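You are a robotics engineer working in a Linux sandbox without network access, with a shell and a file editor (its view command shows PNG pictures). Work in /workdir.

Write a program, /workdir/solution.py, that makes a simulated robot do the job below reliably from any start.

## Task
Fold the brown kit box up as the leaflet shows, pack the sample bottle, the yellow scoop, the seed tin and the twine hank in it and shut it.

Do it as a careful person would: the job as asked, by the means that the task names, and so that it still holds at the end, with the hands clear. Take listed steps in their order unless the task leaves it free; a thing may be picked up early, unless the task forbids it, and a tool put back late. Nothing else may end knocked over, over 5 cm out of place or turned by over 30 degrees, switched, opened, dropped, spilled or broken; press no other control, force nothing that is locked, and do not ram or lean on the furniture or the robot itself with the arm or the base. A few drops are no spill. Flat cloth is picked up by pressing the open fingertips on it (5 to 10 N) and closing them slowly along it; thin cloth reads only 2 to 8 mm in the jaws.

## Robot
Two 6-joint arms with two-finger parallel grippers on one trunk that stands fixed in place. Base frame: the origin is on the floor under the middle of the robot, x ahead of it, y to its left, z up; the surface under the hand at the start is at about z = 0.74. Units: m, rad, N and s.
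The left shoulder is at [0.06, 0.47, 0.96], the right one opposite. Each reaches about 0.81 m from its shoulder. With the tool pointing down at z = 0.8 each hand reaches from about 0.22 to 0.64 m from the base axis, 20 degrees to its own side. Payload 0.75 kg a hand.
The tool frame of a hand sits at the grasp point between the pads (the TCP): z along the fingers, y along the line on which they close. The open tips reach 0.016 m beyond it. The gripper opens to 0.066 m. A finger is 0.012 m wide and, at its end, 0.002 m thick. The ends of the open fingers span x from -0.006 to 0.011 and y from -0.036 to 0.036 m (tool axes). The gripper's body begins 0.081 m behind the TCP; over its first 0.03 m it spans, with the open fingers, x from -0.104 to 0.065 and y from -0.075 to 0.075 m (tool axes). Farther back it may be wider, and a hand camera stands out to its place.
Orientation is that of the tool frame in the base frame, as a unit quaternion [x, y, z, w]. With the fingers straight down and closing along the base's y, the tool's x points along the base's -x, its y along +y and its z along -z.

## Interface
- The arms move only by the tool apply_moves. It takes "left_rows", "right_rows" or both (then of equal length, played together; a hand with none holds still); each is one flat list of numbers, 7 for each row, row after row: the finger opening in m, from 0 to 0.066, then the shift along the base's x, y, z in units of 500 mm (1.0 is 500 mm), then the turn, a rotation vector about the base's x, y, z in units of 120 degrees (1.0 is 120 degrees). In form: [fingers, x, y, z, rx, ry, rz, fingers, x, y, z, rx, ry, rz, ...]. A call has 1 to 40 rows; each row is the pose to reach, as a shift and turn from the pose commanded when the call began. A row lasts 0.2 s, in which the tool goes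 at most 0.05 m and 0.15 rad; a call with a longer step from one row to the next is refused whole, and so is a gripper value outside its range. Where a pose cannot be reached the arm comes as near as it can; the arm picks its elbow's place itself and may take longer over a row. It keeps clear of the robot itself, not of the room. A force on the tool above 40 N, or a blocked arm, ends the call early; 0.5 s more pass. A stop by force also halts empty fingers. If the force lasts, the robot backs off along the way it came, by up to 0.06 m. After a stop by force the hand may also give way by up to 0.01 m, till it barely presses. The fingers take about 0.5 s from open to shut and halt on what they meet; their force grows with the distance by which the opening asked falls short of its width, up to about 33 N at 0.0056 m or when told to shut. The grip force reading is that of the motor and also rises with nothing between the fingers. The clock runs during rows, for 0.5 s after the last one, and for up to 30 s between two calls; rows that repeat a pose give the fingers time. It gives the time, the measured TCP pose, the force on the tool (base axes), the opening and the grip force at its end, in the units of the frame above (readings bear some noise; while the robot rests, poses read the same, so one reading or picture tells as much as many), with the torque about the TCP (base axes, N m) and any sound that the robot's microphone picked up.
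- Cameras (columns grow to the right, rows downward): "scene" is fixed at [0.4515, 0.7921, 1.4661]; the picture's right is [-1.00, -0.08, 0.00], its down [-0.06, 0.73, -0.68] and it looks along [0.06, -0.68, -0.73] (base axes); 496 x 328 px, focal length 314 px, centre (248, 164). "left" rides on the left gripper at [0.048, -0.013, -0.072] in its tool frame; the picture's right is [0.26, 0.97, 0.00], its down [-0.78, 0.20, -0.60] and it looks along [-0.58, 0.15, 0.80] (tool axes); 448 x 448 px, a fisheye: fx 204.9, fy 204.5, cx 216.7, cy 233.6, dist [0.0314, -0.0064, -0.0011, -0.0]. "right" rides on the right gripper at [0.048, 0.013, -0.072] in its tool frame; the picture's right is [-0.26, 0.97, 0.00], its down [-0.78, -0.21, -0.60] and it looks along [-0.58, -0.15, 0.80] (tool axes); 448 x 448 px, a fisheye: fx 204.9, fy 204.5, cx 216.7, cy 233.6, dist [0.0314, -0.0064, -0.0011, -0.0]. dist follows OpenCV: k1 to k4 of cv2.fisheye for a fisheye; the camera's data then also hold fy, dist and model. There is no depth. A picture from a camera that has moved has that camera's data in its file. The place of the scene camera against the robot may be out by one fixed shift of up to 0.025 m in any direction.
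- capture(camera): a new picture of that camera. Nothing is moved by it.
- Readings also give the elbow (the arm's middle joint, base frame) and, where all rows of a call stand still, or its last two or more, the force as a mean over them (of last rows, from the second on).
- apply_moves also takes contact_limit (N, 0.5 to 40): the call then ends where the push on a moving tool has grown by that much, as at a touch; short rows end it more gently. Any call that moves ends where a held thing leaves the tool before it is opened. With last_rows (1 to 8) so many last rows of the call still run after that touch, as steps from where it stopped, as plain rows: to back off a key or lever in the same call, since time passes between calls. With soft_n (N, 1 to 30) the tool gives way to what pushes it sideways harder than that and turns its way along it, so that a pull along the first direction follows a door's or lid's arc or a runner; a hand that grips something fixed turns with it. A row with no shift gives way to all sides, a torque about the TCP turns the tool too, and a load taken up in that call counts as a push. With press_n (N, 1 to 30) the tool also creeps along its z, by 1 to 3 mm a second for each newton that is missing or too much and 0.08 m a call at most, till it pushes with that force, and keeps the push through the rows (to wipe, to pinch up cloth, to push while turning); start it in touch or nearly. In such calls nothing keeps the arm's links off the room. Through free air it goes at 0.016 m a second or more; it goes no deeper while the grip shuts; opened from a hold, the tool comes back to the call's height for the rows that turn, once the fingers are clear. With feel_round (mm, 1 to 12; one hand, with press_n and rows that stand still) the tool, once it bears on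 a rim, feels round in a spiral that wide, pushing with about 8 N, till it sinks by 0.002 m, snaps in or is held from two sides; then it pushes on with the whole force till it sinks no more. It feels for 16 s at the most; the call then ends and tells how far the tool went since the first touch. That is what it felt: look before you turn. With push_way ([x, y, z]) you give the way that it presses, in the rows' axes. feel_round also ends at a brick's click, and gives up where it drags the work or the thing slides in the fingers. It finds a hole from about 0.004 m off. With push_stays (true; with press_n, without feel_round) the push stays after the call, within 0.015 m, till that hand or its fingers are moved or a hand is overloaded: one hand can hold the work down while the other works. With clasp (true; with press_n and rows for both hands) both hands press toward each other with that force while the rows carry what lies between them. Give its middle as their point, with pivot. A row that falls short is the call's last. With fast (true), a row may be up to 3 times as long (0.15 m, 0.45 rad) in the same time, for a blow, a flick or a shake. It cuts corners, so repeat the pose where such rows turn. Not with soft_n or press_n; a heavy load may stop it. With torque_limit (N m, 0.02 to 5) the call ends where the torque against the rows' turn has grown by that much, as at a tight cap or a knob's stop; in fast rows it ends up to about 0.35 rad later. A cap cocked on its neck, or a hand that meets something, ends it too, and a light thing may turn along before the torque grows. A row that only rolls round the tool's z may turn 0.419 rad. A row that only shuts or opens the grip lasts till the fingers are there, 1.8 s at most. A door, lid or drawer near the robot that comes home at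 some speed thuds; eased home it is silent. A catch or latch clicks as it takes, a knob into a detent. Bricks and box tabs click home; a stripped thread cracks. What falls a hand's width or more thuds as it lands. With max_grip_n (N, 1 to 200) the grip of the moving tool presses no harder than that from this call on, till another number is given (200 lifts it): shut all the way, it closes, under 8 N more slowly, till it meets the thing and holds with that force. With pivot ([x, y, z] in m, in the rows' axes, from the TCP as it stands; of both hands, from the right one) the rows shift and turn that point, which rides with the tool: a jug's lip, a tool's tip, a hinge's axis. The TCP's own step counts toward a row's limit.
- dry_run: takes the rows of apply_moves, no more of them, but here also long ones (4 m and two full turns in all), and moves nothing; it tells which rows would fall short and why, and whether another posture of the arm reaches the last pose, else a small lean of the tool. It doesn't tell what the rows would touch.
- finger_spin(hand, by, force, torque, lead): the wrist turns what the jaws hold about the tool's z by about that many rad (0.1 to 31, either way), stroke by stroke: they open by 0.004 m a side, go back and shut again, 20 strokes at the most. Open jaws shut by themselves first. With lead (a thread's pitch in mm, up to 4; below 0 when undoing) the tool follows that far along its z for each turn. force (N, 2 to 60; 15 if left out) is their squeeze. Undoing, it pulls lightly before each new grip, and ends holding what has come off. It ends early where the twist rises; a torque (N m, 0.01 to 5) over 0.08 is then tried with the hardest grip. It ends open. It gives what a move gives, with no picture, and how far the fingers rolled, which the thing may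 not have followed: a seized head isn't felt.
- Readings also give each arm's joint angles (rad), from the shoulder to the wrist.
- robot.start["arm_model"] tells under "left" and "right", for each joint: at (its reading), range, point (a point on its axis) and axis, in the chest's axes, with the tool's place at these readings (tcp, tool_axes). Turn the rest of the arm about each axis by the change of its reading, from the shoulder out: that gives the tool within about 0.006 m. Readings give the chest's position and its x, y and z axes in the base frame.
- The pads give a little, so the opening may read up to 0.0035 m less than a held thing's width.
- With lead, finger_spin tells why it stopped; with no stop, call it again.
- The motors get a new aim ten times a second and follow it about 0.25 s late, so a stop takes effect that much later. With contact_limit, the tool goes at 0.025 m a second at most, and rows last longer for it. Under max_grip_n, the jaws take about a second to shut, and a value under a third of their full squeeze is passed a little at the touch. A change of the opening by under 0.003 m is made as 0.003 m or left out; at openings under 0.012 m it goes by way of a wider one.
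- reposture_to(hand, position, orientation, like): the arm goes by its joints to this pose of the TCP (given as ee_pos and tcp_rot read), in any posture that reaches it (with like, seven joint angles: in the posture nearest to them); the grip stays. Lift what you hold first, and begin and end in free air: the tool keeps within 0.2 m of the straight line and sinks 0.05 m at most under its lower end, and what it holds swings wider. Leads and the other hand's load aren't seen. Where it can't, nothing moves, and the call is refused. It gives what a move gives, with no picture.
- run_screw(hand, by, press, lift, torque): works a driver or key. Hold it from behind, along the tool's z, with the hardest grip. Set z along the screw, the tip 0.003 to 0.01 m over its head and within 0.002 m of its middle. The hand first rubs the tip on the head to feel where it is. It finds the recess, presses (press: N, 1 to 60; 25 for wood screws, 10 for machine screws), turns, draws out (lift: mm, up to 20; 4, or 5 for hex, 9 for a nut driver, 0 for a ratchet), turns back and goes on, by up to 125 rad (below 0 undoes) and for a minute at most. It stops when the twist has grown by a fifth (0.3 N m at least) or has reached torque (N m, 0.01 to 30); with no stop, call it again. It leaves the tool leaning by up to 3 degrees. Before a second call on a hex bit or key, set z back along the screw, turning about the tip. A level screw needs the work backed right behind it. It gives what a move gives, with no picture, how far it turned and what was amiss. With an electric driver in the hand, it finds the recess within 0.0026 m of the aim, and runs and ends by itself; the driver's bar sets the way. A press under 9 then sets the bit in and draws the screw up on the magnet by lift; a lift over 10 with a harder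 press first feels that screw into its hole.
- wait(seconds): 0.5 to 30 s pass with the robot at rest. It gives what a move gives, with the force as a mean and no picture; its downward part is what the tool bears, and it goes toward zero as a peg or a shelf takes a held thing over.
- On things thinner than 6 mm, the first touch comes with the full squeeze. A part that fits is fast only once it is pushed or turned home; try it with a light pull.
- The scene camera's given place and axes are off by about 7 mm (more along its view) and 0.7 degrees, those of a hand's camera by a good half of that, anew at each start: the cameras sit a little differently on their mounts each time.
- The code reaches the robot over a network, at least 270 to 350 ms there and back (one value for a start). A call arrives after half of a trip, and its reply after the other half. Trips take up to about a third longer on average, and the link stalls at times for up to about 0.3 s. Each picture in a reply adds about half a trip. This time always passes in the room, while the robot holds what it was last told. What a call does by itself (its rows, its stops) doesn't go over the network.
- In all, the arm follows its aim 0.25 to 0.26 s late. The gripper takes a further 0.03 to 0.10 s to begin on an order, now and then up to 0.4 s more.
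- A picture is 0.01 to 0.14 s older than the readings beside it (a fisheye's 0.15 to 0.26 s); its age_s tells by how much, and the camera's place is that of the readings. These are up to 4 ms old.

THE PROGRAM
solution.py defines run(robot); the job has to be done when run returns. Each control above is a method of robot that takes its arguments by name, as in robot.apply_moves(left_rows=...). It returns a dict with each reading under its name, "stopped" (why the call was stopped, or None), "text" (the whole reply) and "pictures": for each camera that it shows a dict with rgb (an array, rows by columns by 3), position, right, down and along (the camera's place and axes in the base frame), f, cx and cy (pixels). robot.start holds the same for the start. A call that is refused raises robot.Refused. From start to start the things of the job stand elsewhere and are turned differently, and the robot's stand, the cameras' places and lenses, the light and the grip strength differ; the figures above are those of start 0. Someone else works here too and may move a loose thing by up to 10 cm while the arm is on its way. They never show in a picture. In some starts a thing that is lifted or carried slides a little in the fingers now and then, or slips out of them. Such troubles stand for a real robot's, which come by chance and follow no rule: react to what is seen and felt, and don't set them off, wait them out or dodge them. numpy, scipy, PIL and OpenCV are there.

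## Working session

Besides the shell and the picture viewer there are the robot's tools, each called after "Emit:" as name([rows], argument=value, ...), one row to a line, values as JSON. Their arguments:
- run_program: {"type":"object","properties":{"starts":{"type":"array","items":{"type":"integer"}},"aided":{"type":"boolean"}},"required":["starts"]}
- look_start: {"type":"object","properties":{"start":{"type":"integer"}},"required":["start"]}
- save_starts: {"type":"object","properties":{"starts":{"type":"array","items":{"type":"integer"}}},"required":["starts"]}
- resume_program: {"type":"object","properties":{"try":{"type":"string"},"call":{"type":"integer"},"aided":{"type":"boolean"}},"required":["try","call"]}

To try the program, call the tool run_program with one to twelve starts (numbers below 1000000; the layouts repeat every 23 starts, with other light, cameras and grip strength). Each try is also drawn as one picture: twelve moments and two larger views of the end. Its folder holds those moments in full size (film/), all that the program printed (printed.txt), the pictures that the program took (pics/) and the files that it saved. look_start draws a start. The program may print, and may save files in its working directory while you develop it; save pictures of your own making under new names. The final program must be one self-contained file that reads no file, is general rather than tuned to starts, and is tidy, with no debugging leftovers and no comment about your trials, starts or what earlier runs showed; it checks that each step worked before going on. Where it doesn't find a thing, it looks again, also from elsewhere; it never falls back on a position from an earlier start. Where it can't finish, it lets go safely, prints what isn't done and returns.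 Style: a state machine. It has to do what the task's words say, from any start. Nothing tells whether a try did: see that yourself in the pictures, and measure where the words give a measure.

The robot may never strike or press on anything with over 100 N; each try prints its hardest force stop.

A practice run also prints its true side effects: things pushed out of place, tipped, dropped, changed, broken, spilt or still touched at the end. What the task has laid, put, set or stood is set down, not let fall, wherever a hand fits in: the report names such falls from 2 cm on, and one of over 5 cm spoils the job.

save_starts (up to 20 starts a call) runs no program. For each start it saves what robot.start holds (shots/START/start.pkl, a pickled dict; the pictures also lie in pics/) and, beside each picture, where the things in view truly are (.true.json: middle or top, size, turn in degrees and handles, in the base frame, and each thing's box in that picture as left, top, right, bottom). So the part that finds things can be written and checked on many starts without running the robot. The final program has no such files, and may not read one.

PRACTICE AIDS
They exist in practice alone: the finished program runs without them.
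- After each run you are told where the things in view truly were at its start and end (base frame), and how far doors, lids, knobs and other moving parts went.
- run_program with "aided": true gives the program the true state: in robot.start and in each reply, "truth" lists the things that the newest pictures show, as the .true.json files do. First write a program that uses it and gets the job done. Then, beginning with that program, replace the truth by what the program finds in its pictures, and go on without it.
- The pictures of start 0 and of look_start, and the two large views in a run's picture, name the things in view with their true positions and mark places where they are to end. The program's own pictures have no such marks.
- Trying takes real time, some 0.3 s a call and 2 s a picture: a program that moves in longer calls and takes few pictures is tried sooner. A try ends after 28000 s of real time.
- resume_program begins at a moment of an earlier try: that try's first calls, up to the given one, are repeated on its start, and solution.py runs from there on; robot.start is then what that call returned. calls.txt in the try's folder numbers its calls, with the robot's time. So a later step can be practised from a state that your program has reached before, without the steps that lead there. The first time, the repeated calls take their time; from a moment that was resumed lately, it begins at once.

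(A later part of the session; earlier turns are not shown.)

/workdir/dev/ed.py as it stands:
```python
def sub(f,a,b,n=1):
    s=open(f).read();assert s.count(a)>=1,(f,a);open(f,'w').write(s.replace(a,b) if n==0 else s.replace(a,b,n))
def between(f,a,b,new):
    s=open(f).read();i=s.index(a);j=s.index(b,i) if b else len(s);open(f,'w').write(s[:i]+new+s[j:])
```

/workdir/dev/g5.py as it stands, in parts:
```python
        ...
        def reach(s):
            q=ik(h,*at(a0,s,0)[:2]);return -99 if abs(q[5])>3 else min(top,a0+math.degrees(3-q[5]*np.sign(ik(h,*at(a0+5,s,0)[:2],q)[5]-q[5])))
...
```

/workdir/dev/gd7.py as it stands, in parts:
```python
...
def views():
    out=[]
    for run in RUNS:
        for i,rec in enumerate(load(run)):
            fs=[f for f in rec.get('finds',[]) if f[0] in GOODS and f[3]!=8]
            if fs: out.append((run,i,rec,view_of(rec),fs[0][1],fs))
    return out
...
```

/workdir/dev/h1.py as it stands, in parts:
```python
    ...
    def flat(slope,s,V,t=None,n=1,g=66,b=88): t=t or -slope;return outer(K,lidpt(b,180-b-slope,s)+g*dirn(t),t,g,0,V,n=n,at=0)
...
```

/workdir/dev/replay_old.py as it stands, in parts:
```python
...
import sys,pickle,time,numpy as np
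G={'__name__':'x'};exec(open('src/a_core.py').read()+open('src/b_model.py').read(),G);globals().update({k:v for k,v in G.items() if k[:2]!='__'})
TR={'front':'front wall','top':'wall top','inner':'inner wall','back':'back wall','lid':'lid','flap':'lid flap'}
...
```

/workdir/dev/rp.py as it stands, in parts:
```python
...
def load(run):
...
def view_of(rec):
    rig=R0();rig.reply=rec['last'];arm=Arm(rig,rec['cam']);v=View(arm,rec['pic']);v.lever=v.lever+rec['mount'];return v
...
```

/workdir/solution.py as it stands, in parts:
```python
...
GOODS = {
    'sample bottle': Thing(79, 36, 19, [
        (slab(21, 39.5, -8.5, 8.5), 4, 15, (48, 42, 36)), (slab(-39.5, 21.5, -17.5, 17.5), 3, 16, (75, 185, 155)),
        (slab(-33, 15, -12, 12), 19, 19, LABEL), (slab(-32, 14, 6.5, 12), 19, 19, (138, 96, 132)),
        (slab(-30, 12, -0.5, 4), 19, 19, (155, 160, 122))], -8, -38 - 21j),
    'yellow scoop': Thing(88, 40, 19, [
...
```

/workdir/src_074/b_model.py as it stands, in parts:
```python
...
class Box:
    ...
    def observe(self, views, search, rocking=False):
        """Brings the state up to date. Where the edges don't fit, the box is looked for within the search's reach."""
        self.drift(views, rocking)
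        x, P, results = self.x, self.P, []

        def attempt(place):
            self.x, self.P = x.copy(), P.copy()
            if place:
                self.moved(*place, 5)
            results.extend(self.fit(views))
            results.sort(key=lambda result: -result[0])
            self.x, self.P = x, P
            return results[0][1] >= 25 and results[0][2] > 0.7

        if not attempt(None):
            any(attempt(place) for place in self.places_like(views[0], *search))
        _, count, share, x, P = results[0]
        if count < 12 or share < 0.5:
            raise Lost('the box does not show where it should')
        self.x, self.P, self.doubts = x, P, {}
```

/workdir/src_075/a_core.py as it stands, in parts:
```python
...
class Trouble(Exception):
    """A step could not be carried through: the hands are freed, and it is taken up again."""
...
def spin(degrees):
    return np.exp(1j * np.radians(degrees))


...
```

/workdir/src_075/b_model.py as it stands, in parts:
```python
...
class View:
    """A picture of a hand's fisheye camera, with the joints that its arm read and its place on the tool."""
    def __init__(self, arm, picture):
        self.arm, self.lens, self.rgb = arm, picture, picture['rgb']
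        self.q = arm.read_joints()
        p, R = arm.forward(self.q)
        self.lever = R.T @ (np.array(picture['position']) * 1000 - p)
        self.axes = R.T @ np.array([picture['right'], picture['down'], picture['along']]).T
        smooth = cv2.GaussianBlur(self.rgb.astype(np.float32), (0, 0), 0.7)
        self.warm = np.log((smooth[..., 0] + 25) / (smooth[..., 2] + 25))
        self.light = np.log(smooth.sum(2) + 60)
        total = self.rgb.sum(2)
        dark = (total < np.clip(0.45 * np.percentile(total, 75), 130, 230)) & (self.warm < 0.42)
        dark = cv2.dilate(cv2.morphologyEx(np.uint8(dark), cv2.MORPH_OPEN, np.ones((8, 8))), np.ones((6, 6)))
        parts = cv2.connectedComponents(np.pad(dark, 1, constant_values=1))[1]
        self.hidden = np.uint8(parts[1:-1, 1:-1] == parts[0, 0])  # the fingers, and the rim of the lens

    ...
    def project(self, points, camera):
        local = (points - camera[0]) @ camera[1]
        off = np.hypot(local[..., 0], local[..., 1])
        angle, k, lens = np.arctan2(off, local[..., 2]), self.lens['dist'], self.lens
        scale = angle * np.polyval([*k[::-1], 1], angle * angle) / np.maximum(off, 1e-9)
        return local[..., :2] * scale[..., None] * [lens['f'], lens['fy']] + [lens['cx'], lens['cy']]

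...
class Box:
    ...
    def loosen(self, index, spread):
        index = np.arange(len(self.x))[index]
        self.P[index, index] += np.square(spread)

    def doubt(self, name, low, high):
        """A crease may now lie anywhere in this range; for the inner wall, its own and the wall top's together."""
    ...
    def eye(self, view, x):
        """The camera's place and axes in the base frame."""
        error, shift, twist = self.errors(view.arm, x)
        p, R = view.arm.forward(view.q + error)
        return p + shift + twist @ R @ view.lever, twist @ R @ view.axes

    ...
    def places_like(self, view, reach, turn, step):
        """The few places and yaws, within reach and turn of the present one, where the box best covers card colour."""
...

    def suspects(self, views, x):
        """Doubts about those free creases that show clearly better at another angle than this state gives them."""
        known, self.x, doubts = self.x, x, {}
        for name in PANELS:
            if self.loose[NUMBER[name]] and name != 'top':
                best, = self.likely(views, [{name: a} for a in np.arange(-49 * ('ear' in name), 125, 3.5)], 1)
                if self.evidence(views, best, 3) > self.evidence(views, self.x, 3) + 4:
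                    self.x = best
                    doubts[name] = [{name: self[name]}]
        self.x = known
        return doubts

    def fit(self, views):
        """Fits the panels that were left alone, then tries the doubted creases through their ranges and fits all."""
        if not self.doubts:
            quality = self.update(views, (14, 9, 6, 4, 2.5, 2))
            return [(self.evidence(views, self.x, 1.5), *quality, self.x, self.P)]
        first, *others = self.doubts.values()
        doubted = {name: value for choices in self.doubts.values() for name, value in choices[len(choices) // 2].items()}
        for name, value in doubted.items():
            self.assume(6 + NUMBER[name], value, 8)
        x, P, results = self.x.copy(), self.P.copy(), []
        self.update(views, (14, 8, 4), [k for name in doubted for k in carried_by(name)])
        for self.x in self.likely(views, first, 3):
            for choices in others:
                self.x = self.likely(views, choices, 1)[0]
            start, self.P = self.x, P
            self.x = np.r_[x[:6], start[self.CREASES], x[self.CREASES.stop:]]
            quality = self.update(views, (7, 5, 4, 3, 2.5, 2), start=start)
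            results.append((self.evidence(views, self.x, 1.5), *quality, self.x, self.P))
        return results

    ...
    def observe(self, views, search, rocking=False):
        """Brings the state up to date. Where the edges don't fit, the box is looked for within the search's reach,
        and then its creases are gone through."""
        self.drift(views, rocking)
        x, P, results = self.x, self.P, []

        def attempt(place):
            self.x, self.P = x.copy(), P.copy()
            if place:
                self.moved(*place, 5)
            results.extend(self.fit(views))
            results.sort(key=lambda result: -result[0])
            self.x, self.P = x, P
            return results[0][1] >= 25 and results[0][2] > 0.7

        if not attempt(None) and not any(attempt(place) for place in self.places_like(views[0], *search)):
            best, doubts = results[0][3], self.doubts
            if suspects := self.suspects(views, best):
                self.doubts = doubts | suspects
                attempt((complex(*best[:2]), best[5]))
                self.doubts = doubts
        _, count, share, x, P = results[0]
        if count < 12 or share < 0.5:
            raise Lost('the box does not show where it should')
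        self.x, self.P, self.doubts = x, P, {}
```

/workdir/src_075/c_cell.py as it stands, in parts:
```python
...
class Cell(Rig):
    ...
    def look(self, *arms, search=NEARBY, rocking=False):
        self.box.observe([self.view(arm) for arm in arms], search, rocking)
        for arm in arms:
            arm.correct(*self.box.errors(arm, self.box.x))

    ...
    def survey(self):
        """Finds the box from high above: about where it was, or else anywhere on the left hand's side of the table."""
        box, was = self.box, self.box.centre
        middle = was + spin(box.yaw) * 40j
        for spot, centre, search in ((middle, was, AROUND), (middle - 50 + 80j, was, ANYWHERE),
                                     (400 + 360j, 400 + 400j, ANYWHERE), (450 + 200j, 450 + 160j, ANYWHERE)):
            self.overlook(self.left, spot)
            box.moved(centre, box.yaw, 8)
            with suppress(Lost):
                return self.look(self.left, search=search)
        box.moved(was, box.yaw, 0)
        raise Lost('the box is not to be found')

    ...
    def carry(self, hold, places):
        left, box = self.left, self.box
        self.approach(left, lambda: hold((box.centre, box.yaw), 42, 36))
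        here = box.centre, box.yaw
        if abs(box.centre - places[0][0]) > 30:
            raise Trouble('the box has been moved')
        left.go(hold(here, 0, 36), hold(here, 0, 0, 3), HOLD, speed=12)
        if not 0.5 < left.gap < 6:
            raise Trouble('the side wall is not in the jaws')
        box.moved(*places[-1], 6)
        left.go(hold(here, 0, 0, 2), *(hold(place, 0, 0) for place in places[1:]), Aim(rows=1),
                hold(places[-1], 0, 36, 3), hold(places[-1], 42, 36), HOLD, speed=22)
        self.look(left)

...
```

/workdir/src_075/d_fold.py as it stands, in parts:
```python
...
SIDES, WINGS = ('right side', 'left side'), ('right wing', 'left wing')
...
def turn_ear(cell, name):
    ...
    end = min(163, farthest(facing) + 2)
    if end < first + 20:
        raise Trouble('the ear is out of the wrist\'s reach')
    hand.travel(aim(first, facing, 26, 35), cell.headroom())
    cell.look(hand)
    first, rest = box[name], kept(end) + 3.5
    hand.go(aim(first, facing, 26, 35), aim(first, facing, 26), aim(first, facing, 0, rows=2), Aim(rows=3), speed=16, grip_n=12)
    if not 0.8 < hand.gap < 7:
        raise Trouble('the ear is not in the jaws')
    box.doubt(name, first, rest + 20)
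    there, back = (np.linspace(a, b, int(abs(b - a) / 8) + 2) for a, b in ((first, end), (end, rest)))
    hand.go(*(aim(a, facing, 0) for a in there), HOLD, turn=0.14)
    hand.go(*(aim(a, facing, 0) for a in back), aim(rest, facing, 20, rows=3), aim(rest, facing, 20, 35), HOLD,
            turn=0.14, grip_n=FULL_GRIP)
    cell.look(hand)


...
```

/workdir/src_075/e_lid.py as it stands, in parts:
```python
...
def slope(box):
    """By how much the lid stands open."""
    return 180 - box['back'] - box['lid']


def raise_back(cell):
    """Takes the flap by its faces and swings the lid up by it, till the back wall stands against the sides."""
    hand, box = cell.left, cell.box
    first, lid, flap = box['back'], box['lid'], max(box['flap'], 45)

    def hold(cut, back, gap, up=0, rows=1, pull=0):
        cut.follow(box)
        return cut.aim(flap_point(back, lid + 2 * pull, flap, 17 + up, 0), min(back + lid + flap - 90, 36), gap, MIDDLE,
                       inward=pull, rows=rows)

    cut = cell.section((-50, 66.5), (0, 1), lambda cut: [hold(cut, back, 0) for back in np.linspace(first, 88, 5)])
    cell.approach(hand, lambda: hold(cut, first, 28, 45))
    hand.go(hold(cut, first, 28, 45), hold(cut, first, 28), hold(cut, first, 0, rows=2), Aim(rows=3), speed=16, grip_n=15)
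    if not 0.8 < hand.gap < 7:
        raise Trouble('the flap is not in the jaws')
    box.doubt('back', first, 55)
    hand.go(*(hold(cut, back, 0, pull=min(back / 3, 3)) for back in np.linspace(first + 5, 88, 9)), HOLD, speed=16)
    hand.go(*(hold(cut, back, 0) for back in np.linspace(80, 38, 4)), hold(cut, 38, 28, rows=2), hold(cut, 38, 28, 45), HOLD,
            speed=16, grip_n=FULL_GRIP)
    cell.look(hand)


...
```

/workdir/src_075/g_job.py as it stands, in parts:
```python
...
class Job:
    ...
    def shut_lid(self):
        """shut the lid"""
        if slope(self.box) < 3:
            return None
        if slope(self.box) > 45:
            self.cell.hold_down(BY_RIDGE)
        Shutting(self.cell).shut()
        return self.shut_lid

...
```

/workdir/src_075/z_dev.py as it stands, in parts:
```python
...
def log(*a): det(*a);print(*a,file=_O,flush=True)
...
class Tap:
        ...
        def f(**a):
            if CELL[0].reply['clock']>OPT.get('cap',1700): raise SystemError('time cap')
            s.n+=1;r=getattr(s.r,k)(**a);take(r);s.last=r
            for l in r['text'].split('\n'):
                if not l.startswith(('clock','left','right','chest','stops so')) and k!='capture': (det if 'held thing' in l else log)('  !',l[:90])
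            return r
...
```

View /workdir/v/a.png

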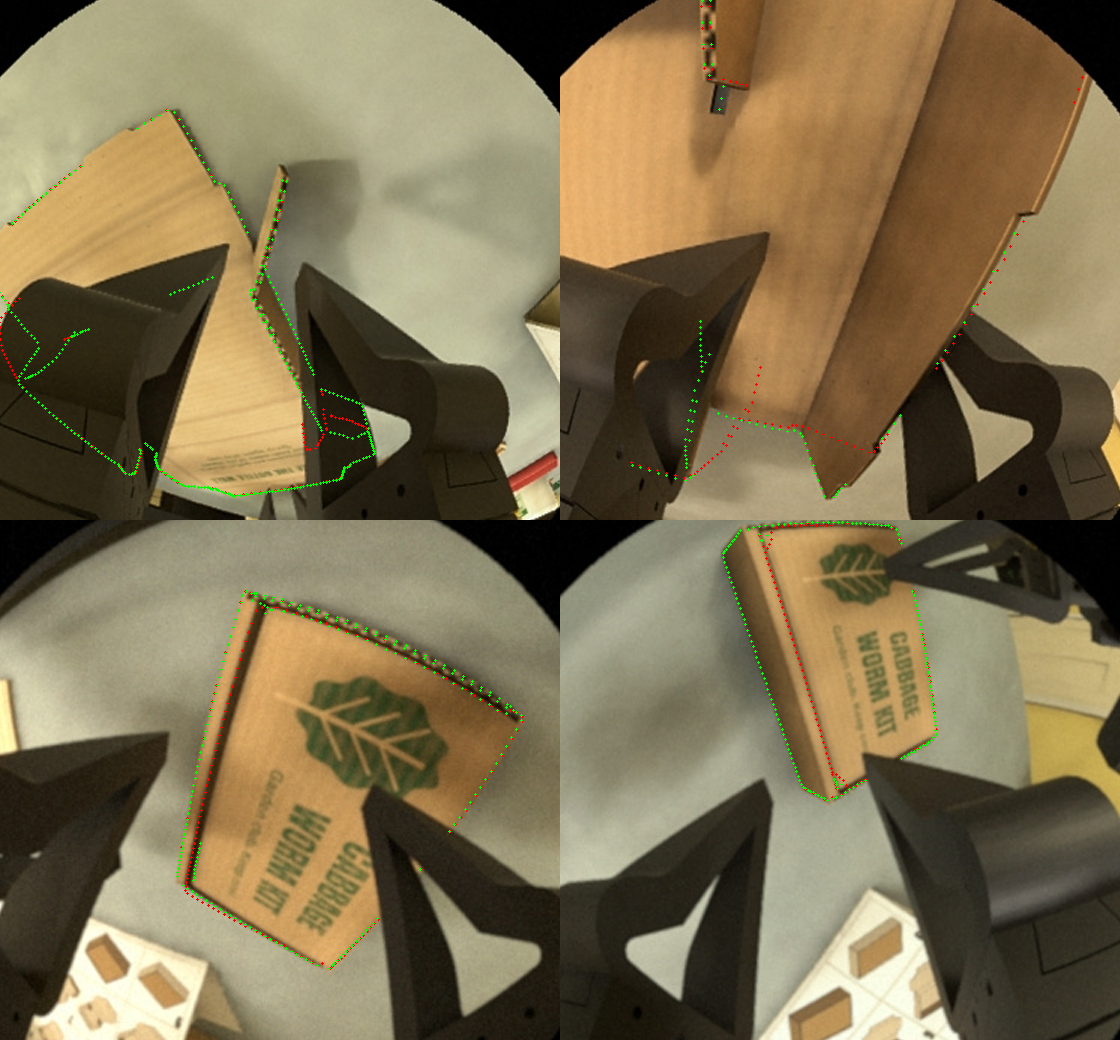

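```bash
cd /workdir/dev && cat > t_mask.py <<'E'
from rp import *
ims=[]
for run in sys.argv[1:]:
    L=load(run);sh=[]
    for i,r in enumerate(L):
        v=view_of(r);sh.append(v.hidden[250:400,60:390].mean())
    sh=np.array(sh);print(run,np.round(np.percentile(sh,[0,10,50])*100),(sh<0.2).sum(),len(L))
    v=view_of(L[sh.argmin()]);im=v.rgb[...,::-1].copy();c,_=cv2.findContours(v.hidden,cv2.RETR_LIST,1);cv2.drawContours(im,c,-1,(0,255,0));ims.append(im)
cv2.imwrite('/workdir/v/a.png',np.hstack(ims[:2]))
E
python t_mask.py 075_start57 075_start56 075_start58 075_start59 075_start60 075_start55
```

```text
075_start57 [ 0. 30. 39.] 2 53
075_start56 [23. 36. 40.] 0 161
075_start58 [ 0.  8. 22.] 25 60
075_start59 [27. 35. 37.] 0 131
075_start60 [11. 30. 33.] 3 132
075_start55 [23. 36. 38.] 0 134
```

View /workdir/v/a.png

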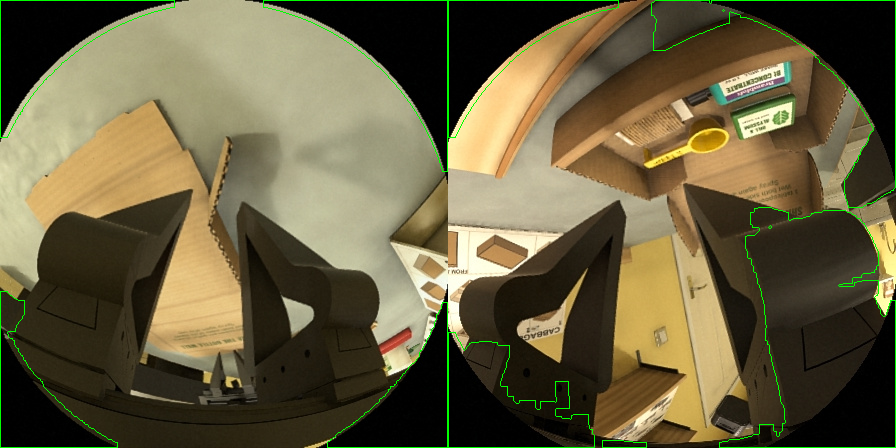

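```bash
cd /workdir/dev && cat > t_mask2.py <<'E'
from rp import *
import os
if not os.path.exists('/tmp/mk.pkl'):
    D=[]
    for run in sorted(glob.glob('/workdir/runs/07[245]_start*')):
        L=load(os.path.basename(run))
        for r in L[::3]: D.append((run[-2:],r['cam'],r['last'][r['cam']+'_gripper_width']*1000,r['pic']['rgb'],r['tag']))
    pickle.dump(D,open('/tmp/mk.pkl','wb'))
D=[d for d in pickle.load(open('/tmp/mk.pkl','rb'))]
def finish(dark):
    dark=cv2.dilate(cv2.morphologyEx(np.uint8(dark),cv2.MORPH_OPEN,np.ones((8,8))),np.ones((6,6)));parts=cv2.connectedComponents(np.pad(dark,1,constant_values=1))[1];return parts[1:-1,1:-1]==parts[0,0]
def old(rgb):
    s=cv2.GaussianBlur(rgb.astype(np.float32),(0,0),0.7);w=np.log((s[...,0]+25)/(s[...,2]+25));t=rgb.sum(2);return finish((t<np.clip(0.45*np.percentile(t,75),130,230))&(w<0.42))
def new(rgb,dw=0.25,fr=0.5,hi=250,ch=2,off=10):
    s=cv2.GaussianBlur(rgb.astype(np.float32),(0,0),1.2);w=np.log((s[...,0]+off)/(s[...,ch]+off));t=s.sum(2);dark=t<np.clip(fr*np.percentile(t,75),130,hi)
    own=np.s_[300:400,70:380];return finish(dark&(w<np.median(w[own][dark[own]])+dw))
key=lambda d:(d[1],round(d[2]/8))
O=[old(d[3]) for d in D];M={}
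for k in set(map(key,D)):
    o=[m for m,d in zip(O,D) if key(d)==k and m[250:400,60:390].mean()>0.3]
    if len(o)>=8: M[k]=np.mean(o,0)
def score(f):
    miss,false=[],[]
    for d in D:
        if key(d) in M: m=f(d[3]);p=M[key(d)];R=np.s_[170:370,70:380];miss.append(1-m[R][p[R]>0.8].mean());false.append(m[p<0.05].mean())
    return np.percentile(miss,[50,90,97,100])*100,np.percentile(false,[50,90,97,100])*100
if __name__=='__main__':
    print('old',*score(old))
    for k in eval(sys.argv[1]): print(k,*score(lambda r:new(r,**k)),flush=True)
E
python t_mask2.py "[dict(),dict(dw=.15),dict(dw=.35),dict(fr=.55,hi=280),dict(ch=1,dw=.1),dict(ch=1,dw=.14),dict(ch=1,dw=.1,fr=.55,hi=280)]"
```

```text
old [  5.7  29.8  54.5 100. ] [ 0.   2.2  6.1 11.4]
{} [ 1.2  6.7 14.1 43.3] [ 0.5  5.2  9.8 19.8]
{'dw': 0.15} [ 3.8 14.5 27.4 69.3] [ 0.2  3.2  6.9 15.3]
{'dw': 0.35} [ 0.8  5.3 10.5 42.4] [ 0.9  7.4 12.6 22.4]
{'fr': 0.55, 'hi': 280} [ 1.   5.9 12.  42.9] [ 1.1  7.7 12.3 22. ]
{'ch': 1, 'dw': 0.1} [ 1.   5.9 11.6 44. ] [ 0.4  5.1  8.8 23. ]
{'ch': 1, 'dw': 0.14} [ 0.8  5.3 10.5 42.7] [ 0.7  6.9 11.5 23.1]
{'ch': 1, 'dw': 0.1, 'fr': 0.55, 'hi': 280} [ 0.8  5.4  9.9 43.2] [ 0.9  7.1 11.7 25.4]
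```

```bash
cd /workdir/dev && cat > t_mask3.py <<'E'
from t_mask2 import *
S=[]
for d,o in zip(D,O):
    if key(d) in M:
        m=new(d[3],ch=1,dw=0.09,fr=0.48,hi=240);p=M[key(d)];R=np.s_[30:300,80:370];S.append(((m&~o&(p<0.05))[R].mean(),d,m))
S.sort(key=lambda s:-s[0]);ims=[]
for s,d,m in [S[k] for k in (0,3,8,16,30,50)]:
    im=d[3][...,::-1].copy();c,_=cv2.findContours(np.uint8(m),cv2.RETR_LIST,1);cv2.drawContours(im,c,-1,(0,255,0),2);ims.append(cv2.resize(im,(320,320),interpolation=cv2.INTER_AREA));print(d[0],d[4],round(s,3),end='; ')
print(len(S));cv2.imwrite('/workdir/v/a.png',np.vstack([np.hstack(ims[:3]),np.hstack(ims[3:])]))
E
python t_mask3.py
```

```text
23 _v 0.13; 46 carry 0.073; 49 carry 0.045; 60 hold_down 0.035; 23 carry 0.018; 42 find_things 0.011; 832
```

View /workdir/v/a.png

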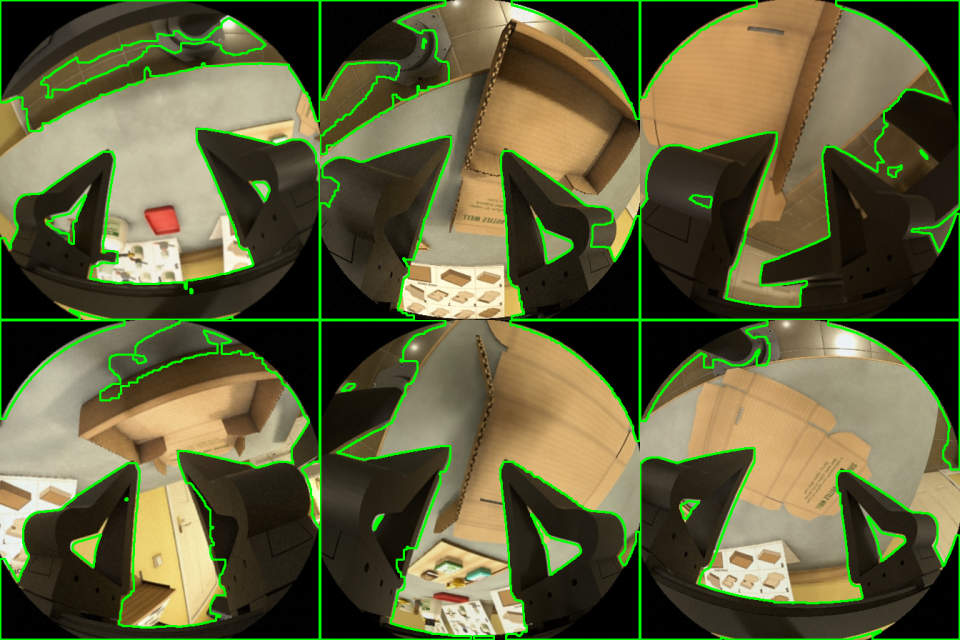

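```bash
cd /workdir && python - <<'E'
import sys;sys.path.insert(0,'dev')
from ed import *
f='src/b_model.py'
between(f,"        total = self.rgb.sum(2)\n","        dark = cv2.dilate",'''        smooth = cv2.GaussianBlur(smooth, (0, 0), 1)
        total, red, gripper = smooth.sum(2), np.log((smooth[..., 0] + 10) / (smooth[..., 1] + 10)), np.s_[300:400, 70:380]
        dark = total < np.clip(0.48 * np.percentile(total, 75), 130, 240)
        dark &= red < np.median(red[gripper][total[gripper] <= np.percentile(total[gripper], 30)]) + 0.1
''')
between(f,"    def suspects(","    def fit(","")
between(f,"        if not attempt(None) and","        _, count, share",'''        if not attempt(None):
            any(attempt(place) for place in self.places_like(views[0], *search))
''')
sub(f,"search's reach,\n        and then its creases are gone through.","search's reach.")
f='src/c_cell.py'
sub(f,'''                return self.look(self.left, search=search)
''','''                return self.look(self.left, search=search)
            box.loosen(box.CREASES, 8 * box.loose * (box.x[box.CREASES] > 10))
''')
sub(f,'''            raise Trouble('the side wall is not''','''            for name in SIDES:
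                box.doubt(name, box[name] - 20, box[name] + 20)
            raise Trouble('the side wall is not''')
sub('src/d_fold.py','''        raise Trouble('the ear is not in''','''        box.doubt(name, -55, 100)
        raise Trouble('the ear is not in''')
sub('src/e_lid.py','''        raise Trouble('the flap is not in''','''        box.doubt('flap', 0, 70)
        raise Trouble('the flap is not in''')
sub('src/g_job.py',"slope(self.box) < 3:","slope(self.box) < 7:")
E
cd dev && cat > t_mask4.py <<'E'
from t_mask2 import *
class A: 
    def read_joints(s): return 0
    def forward(s,q): return np.zeros(3),np.eye(3)
print(*score(lambda r:View(A(),dict(rgb=r,position=[0,0,0],right=[1,0,0],down=[0,1,0],along=[0,0,1])).hidden>0))
E
python t_mask4.py; cd ..; for s in 55 60; do grep -B7 "RECOVER.*not in the jaws" runs/075_start$s/det.txt | cut -c1-110; done;  grep -B6 "RECOVER the twine" runs/075_start56/det.txt | grep -v "overlook\|survey\|rise" | cut -c1-110; grep -B4 "TROUBLE out of" runs/075_start56/det.txt | cut -c1-120
```

```text
[ 1.1  6.  14.7 42.8] [ 0.4  4.4  8.1 20.4]
   c412 rise l 47,-49,139 45,17,139 e1 F7/-7 g66.1/66/0 
   c414 hover r 149,-283,82 83,-282,81 e3 F11/2 g65.9/66/0 
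 #101 spot bottle 0.79 394,-104,-109,750 r35 d-5,1,0 z759 t0
   c416 pick r 146,-285,13 88,-286,13 e1 F5/4 g58.5/58/0 
   c417 pick r 135,-286,13 99,-286,13 e1 F5/5 g35.5/0/9 
  ! stopped in row 4 (right hand): the held thing left the tool; the commanded pose is now the
   c419 pick r 118,-285,64 118,-285,64 e0 F6/-5 g0.0/0/0 
RECOVER the sample bottle is not in the jaws
 #104 move_one  382,210,-17 d0,2,1 t0 0.1s
 #105 spot e hank 0.69 422,179,525,743 r30 d2,3,2 z752 t0
   c424 rise l 49,-51,159 48,14,160 e2 F8/-8 g66.0/66/0 
   c426 hover r 63,-338,80 48,-273,80 e1 F12/2 g66.0/66/0 
 #106 spot ed tin 0.77 346,-98,-4,750 r35 d4,2,0 z759 t0
   c428 pick r 62,-338,15 47,-273,15 e1 F5/4 g66.0/66/0 
   c429 pick r 53,-308,12 53,-307,12 e4 F6/3 g0.9/0/0 
RECOVER the seed tin is not in the jaws
 #103 spot e hank 0.56 424,28,-160,750 r35 d-33,36,-159 z759 t0
   c409 hover l 113,-221,84 83,-163,83 e5 F8/5 g66.0/66/0 
 #104 spot e hank 0.43 421,35,-169,750 r35 d-36,43,-168 z759 t0
 #104 spot e hank 0.45 372,167,-115,750 r130 d-85,175,-114 z759 t0
 #104 spot e hank 0.47 391,169,-125,743 r20 d-66,177,-124 z759 t0
RECOVER the twine hank is not where a hand can take it
--
   c433 hover l 81,-164,82 109,-224,82 e4 F7/4 g66.0/66/0 
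 #111 spot e hank 0.52 404,65,-173,750 r35 d-53,73,-172 z759 t0
   c436 hover l 80,-189,76 64,-125,76 e4 F9/-6 g66.0/66/0 
 #112 spot e hank 0.48 400,66,-172,750 r35 d-57,74,-171 z759 t0
   c438 pick l 77,-188,16 61,-132,16 e3 F5/5 g57.4/57/0 
   c439 pick l 67,-158,13 67,-158,13 e2 F16/3 g0.0/0/26 
RECOVER the twine hank is not in the jaws
--
 #118 spot e hank 0.56 422,28,19,750 r35 d-35,36,20 z759 t0
   c462 hover l 110,-221,84 80,-162,83 e5 F8/5 g66.0/66/0 
 #119 spot e hank 0.44 418,36,9,750 r35 d-39,44,10 z759 t0
 #119 spot e hank 0.50 397,164,105,750 r130 d-60,172,106 z759 t0
 #119 spot e hank 0.52 399,171,105,743 r20 d-58,179,106 z759 t0
RECOVER the twine hank is not where a hand can take it
--
   c475 hover l 87,-219,75 80,-153,76 e4 F25/-4 g66.0/66/0 
 #123 spot e hank 0.57 403,63,6,750 r35 d-54,71,7 z759 t0
   c477 hover l 79,-192,77 64,-128,77 e2 F24/-3 g66.0/66/0 
 #124 spot e hank 0.50 398,67,5,750 r35 d-59,75,6 z759 t0
   c479 pick l 74,-186,19 62,-130,18 e5 F7/5 g57.1/57/0 
   c480 pick l 67,-156,14 67,-156,14 e1 F8/3 g0.0/0/26 
RECOVER the twine hank is not in the jaws
--
   c492 hover l 88,-218,77 81,-153,77 e2 F27/-4 g66.0/66/0 
 #128 spot e hank 0.57 402,65,6,750 r35 d-55,73,7 z759 t0
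   c494 hover l 79,-188,77 64,-124,77 e2 F24/-4 g66.0/66/0 
 #129 spot e hank 0.48 398,67,1,750 r35 d-59,75,2 z759 t0
 #129 spot e hank 0.55 287,179,80,750 r130 d-170,187,81 z759 t0
 #129 spot e hank 0.57 283,185,81,743 r20 d-174,193,82 z759 t0
RECOVER the twine hank is not where a hand can take it
--
   c509 hover l 78,-190,77 65,-125,78 e2 F24/-3 g66.0/66/0 
 #134 spot e hank 0.50 394,87,-174,750 r35 d-63,95,-173 z759 t0
   c511 hover l 69,-170,78 54,-105,78 e1 F21/-4 g66.0/66/0 
 #135 spot e hank 0.46 390,66,-176,750 r35 d-67,74,-175 z759 t0
 #135 spot e hank 0.53 280,180,-297,750 r130 d-177,188,64 z759 t0
 #135 spot e hank 0.55 277,186,-300,743 r20 d-180,194,61 z759 t0
RECOVER the twine hank is not where a hand can take it
   c138 hold_down r -229,731,211 -202,672,211 e0 F5/2 g66.0/66/0 
   c141 hold_down r -16,245,48 15,247,48 e2 F14/5 g30.4/30/0 
 #32 hold_down  422,423,156 d-1,2,0 t0 0.1s
   c142 hold_down r -20,249,50 10,248,51 e2 F14/5 g30.4/30/0 
hold_down  c130 t249+22 TROUBLE out of the right hand's reach
```

```bash
cd /workdir && grep "hank" runs/075_start56/det.txt | head -9 | cut -c1-100; grep "hank" runs/075_start56/det.txt | grep r190 | cut -c1-100; grep -A12 "TROUBLE out of" runs/075_start56/det.txt | grep "hold_down" | cut -c1-110; grep "r190" runs/075_start59/det.txt | cut -c1-90; grep -B4 "RECOVER the yellow" runs/075_start60/det.txt | cut -c1-100; cat dev/gd9.py
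```

```text
 #83 spot e hank 0.71 462,-4,-181,750 r190 d5,4,-180 z759 t0
put yellow scoop l(0,0,0) c366 t809+12 B=33(+6) ttle:28,-144,19,6 coop:35,29,12,-2  tin:27,-229,19,6
put sample bottle l(0,0,0) c379 t833+12 ttle:-34,-19,12,-1 coop:35,29,12,-2  tin:27,-229,19,6 hank:1
put seed tin l(0,0,0) c392 t859+13 ttle:-31,-28,12,2 coop:35,28,12,-2  tin:-46,29,12,1 hank:143,-221
 #102 spot e hank 0.50 468,-5,-178,750 r35 d11,3,-177 z759 t0
 #103 spot e hank 0.56 424,28,-160,750 r35 d-33,36,-159 z759 t0
 #104 spot e hank 0.43 421,35,-169,750 r35 d-36,43,-168 z759 t0
 #104 spot e hank 0.45 372,167,-115,750 r130 d-85,175,-114 z759 t0
 #104 spot e hank 0.47 391,169,-125,743 r20 d-66,177,-124 z759 t0
 #83 spot e hank 0.71 462,-4,-181,750 r190 d5,4,-180 z759 t0
 #106 spot e hank 0.69 461,-4,-1,750 r190 d4,4,0 z759 t0
 #107 spot e hank 0.70 461,-4,-2,750 r190 d4,4,-1 z759 t0
 #108 spot e hank 0.43 460,223,15,743 r190 d3,231,16 z759 t0
 #109 spot e hank 0.75 466,-6,-178,750 r190 d9,2,-177 z759 t0
 #114 spot e hank 0.69 461,-4,0,750 r190 d4,4,1 z759 t0
 #115 spot e hank 0.71 462,-4,-2,750 r190 d5,4,-1 z759 t0
 #121 spot e hank 0.71 461,-4,0,750 r190 d4,4,1 z759 t0
 #126 spot e hank 0.72 461,-4,0,750 r190 d4,4,1 z759 t0
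 #131 spot e hank 0.72 461,-3,-180,750 r190 d4,5,-179 z759 t0
 #137 spot e hank 0.70 461,-3,-182,750 r190 d4,5,179 z759 t0
 #138 spot e hank 0.72 462,-3,-1,750 r190 d5,5,0 z759 t0
hold_down  c130 t249+22 TROUBLE out of the right hand's reach
   c149 hold_down r -16,244,54 15,246,54 e8 F8/4 g30.4/30/0 
 #34 hold_down  422,424,156 d-1,3,0 t0 0.1s
   c151 hold_down r -14,246,7 17,248,7 e2 F16/9 g30.4/30/0 
hold_down  c147 t283+8 
 #77 spot bottle 0.71 484,38,-6,750 r190 d-1,12,-1 z759 t0
 #77 spot  scoop 0.74 588,29,-9,750 r190 d-3,12,-4 z759 t0
 #77 spot ed tin 0.67 469,-47,-5,750 r190 d-0,11,0 z759 t0
 #77 spot e hank 0.70 583,-53,-185,750 r190 d5,14,-180 z759 t0
 #78 spot e hank 0.69 582,-54,-187,750 r190 d4,13,178 z759 t0
 #79 spot e hank 0.40 478,188,166,743 r190 d-100,255,171 z759 t0
 #80 spot e hank 0.64 585,-53,-177,750 r190 d7,14,-172 z759 t0
 #81 spot e hank 0.68 582,-53,-184,750 r190 d4,14,-179 z759 t0
 #82 spot e hank 0.52 495,217,-166,740 r190 d-83,284,-161 z759 t0
 #84 spot e hank 0.68 582,-53,-186,750 r190 d4,14,179 z759 t0
 #89 spot  scoop 0.70 469,-14,11,750 r35 d6,9,15 z759 t0
   c365 rise l 121,-172,158 134,-236,158 e3 F7/-7 g65.4/66/0 
   c367 hover r 145,-230,81 114,-172,81 e3 F24/0 g66.0/66/0 
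 #90 spot  scoop 0.82 467,-21,-4,750 r35 d4,2,0 z759 t0
RECOVER the yellow scoop is not where a hand can take it
from gd7 import *
out={n:[] for n in GOODS}
for run in RUNS:
    for i,rec in enumerate(load(run)):
        for f in rec.get('finds',[]):
            if f[0]=='goods board' and 0:
                l,p=BOARD.find(view_of(rec),f[1],Place(*f[2]),f[3],f[4]);t=rec['T'][f[0]];print(run,i,f'{f[5]:.2f} {l:.2f} {abs(p.centre-complex(*t["centre"][:2])*1000):.0f}')
            elif f[3]==16:
                l,p=GOODS[f[0]].find(view_of(rec),f[1],Place(*f[2]),16,0);t=rec['T'][f[0]];c=complex(*t['centre'][:2])*1000
                out[f[0]].append(f"{l*100:.0f}:{((f[2][0]-c)/spin(p.yaw)).real:.0f}>{((p.centre-c)/spin(p.yaw)).real:.0f}")
for n in out: print(n,*out[n])
```

```bash
cd /workdir/dev && cat > t_hank.py <<'E'
# rectified top views of a good at its true place
from rp import *
import os
name=sys.argv[1];good=GOODS[name];ims=[];DB=[]
for run in sorted(glob.glob('/workdir/runs/07[245]_start*')):
    for i,rec in enumerate(load(os.path.basename(run))):
        for f in rec.get('finds',[]):
            if f[0] in GOODS and f[3] in(30,35,190) and f[0] in rec['fresh']: DB.append((run[-2:],i,{k:rec[k] for k in('last','cam','pic','mount')},f,rec['T'][f[0]]))
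pickle.dump(DB,open('/tmp/gd.pkl','wb'))
seen=set()
for run,i,rec,f,t in DB:
    if f[0]==name and ((run,f[3]) not in seen or (run,i) in(('56',103),)):
        seen.add((run,f[3]));v=view_of(rec);c=complex(*t['centre'][:2])*1000
        if abs(f[6][0]-c)<16: c=f[6][0]
        x,y=np.arange(-48,48,0.8),np.arange(-32,32,0.8);flat=c+spin(t['yaw'])*(x+1j*y[:,None]);px=v.project(np.dstack([flat.real,flat.imag,np.full(flat.shape,t['centre'][2]*1000+9)]),f[1]).astype(np.float32)
        im=cv2.remap(v.rgb,px[...,0],px[...,1],1)[...,::-1].copy();cv2.putText(im,f'{run} {f[3]} {f[5]:.2f}',(1,9),0,0.35,(255,0,0));ims.append(im)
ims=ims[-32:];ims+=[ims[0]*0]*(-len(ims)%8);cv2.imwrite('/workdir/v/a.png',np.vstack([np.hstack(ims[i:i+8]) for i in range(0,len(ims),8)]))
E
python t_hank.py "twine hank"
```

```text
(no output)
```

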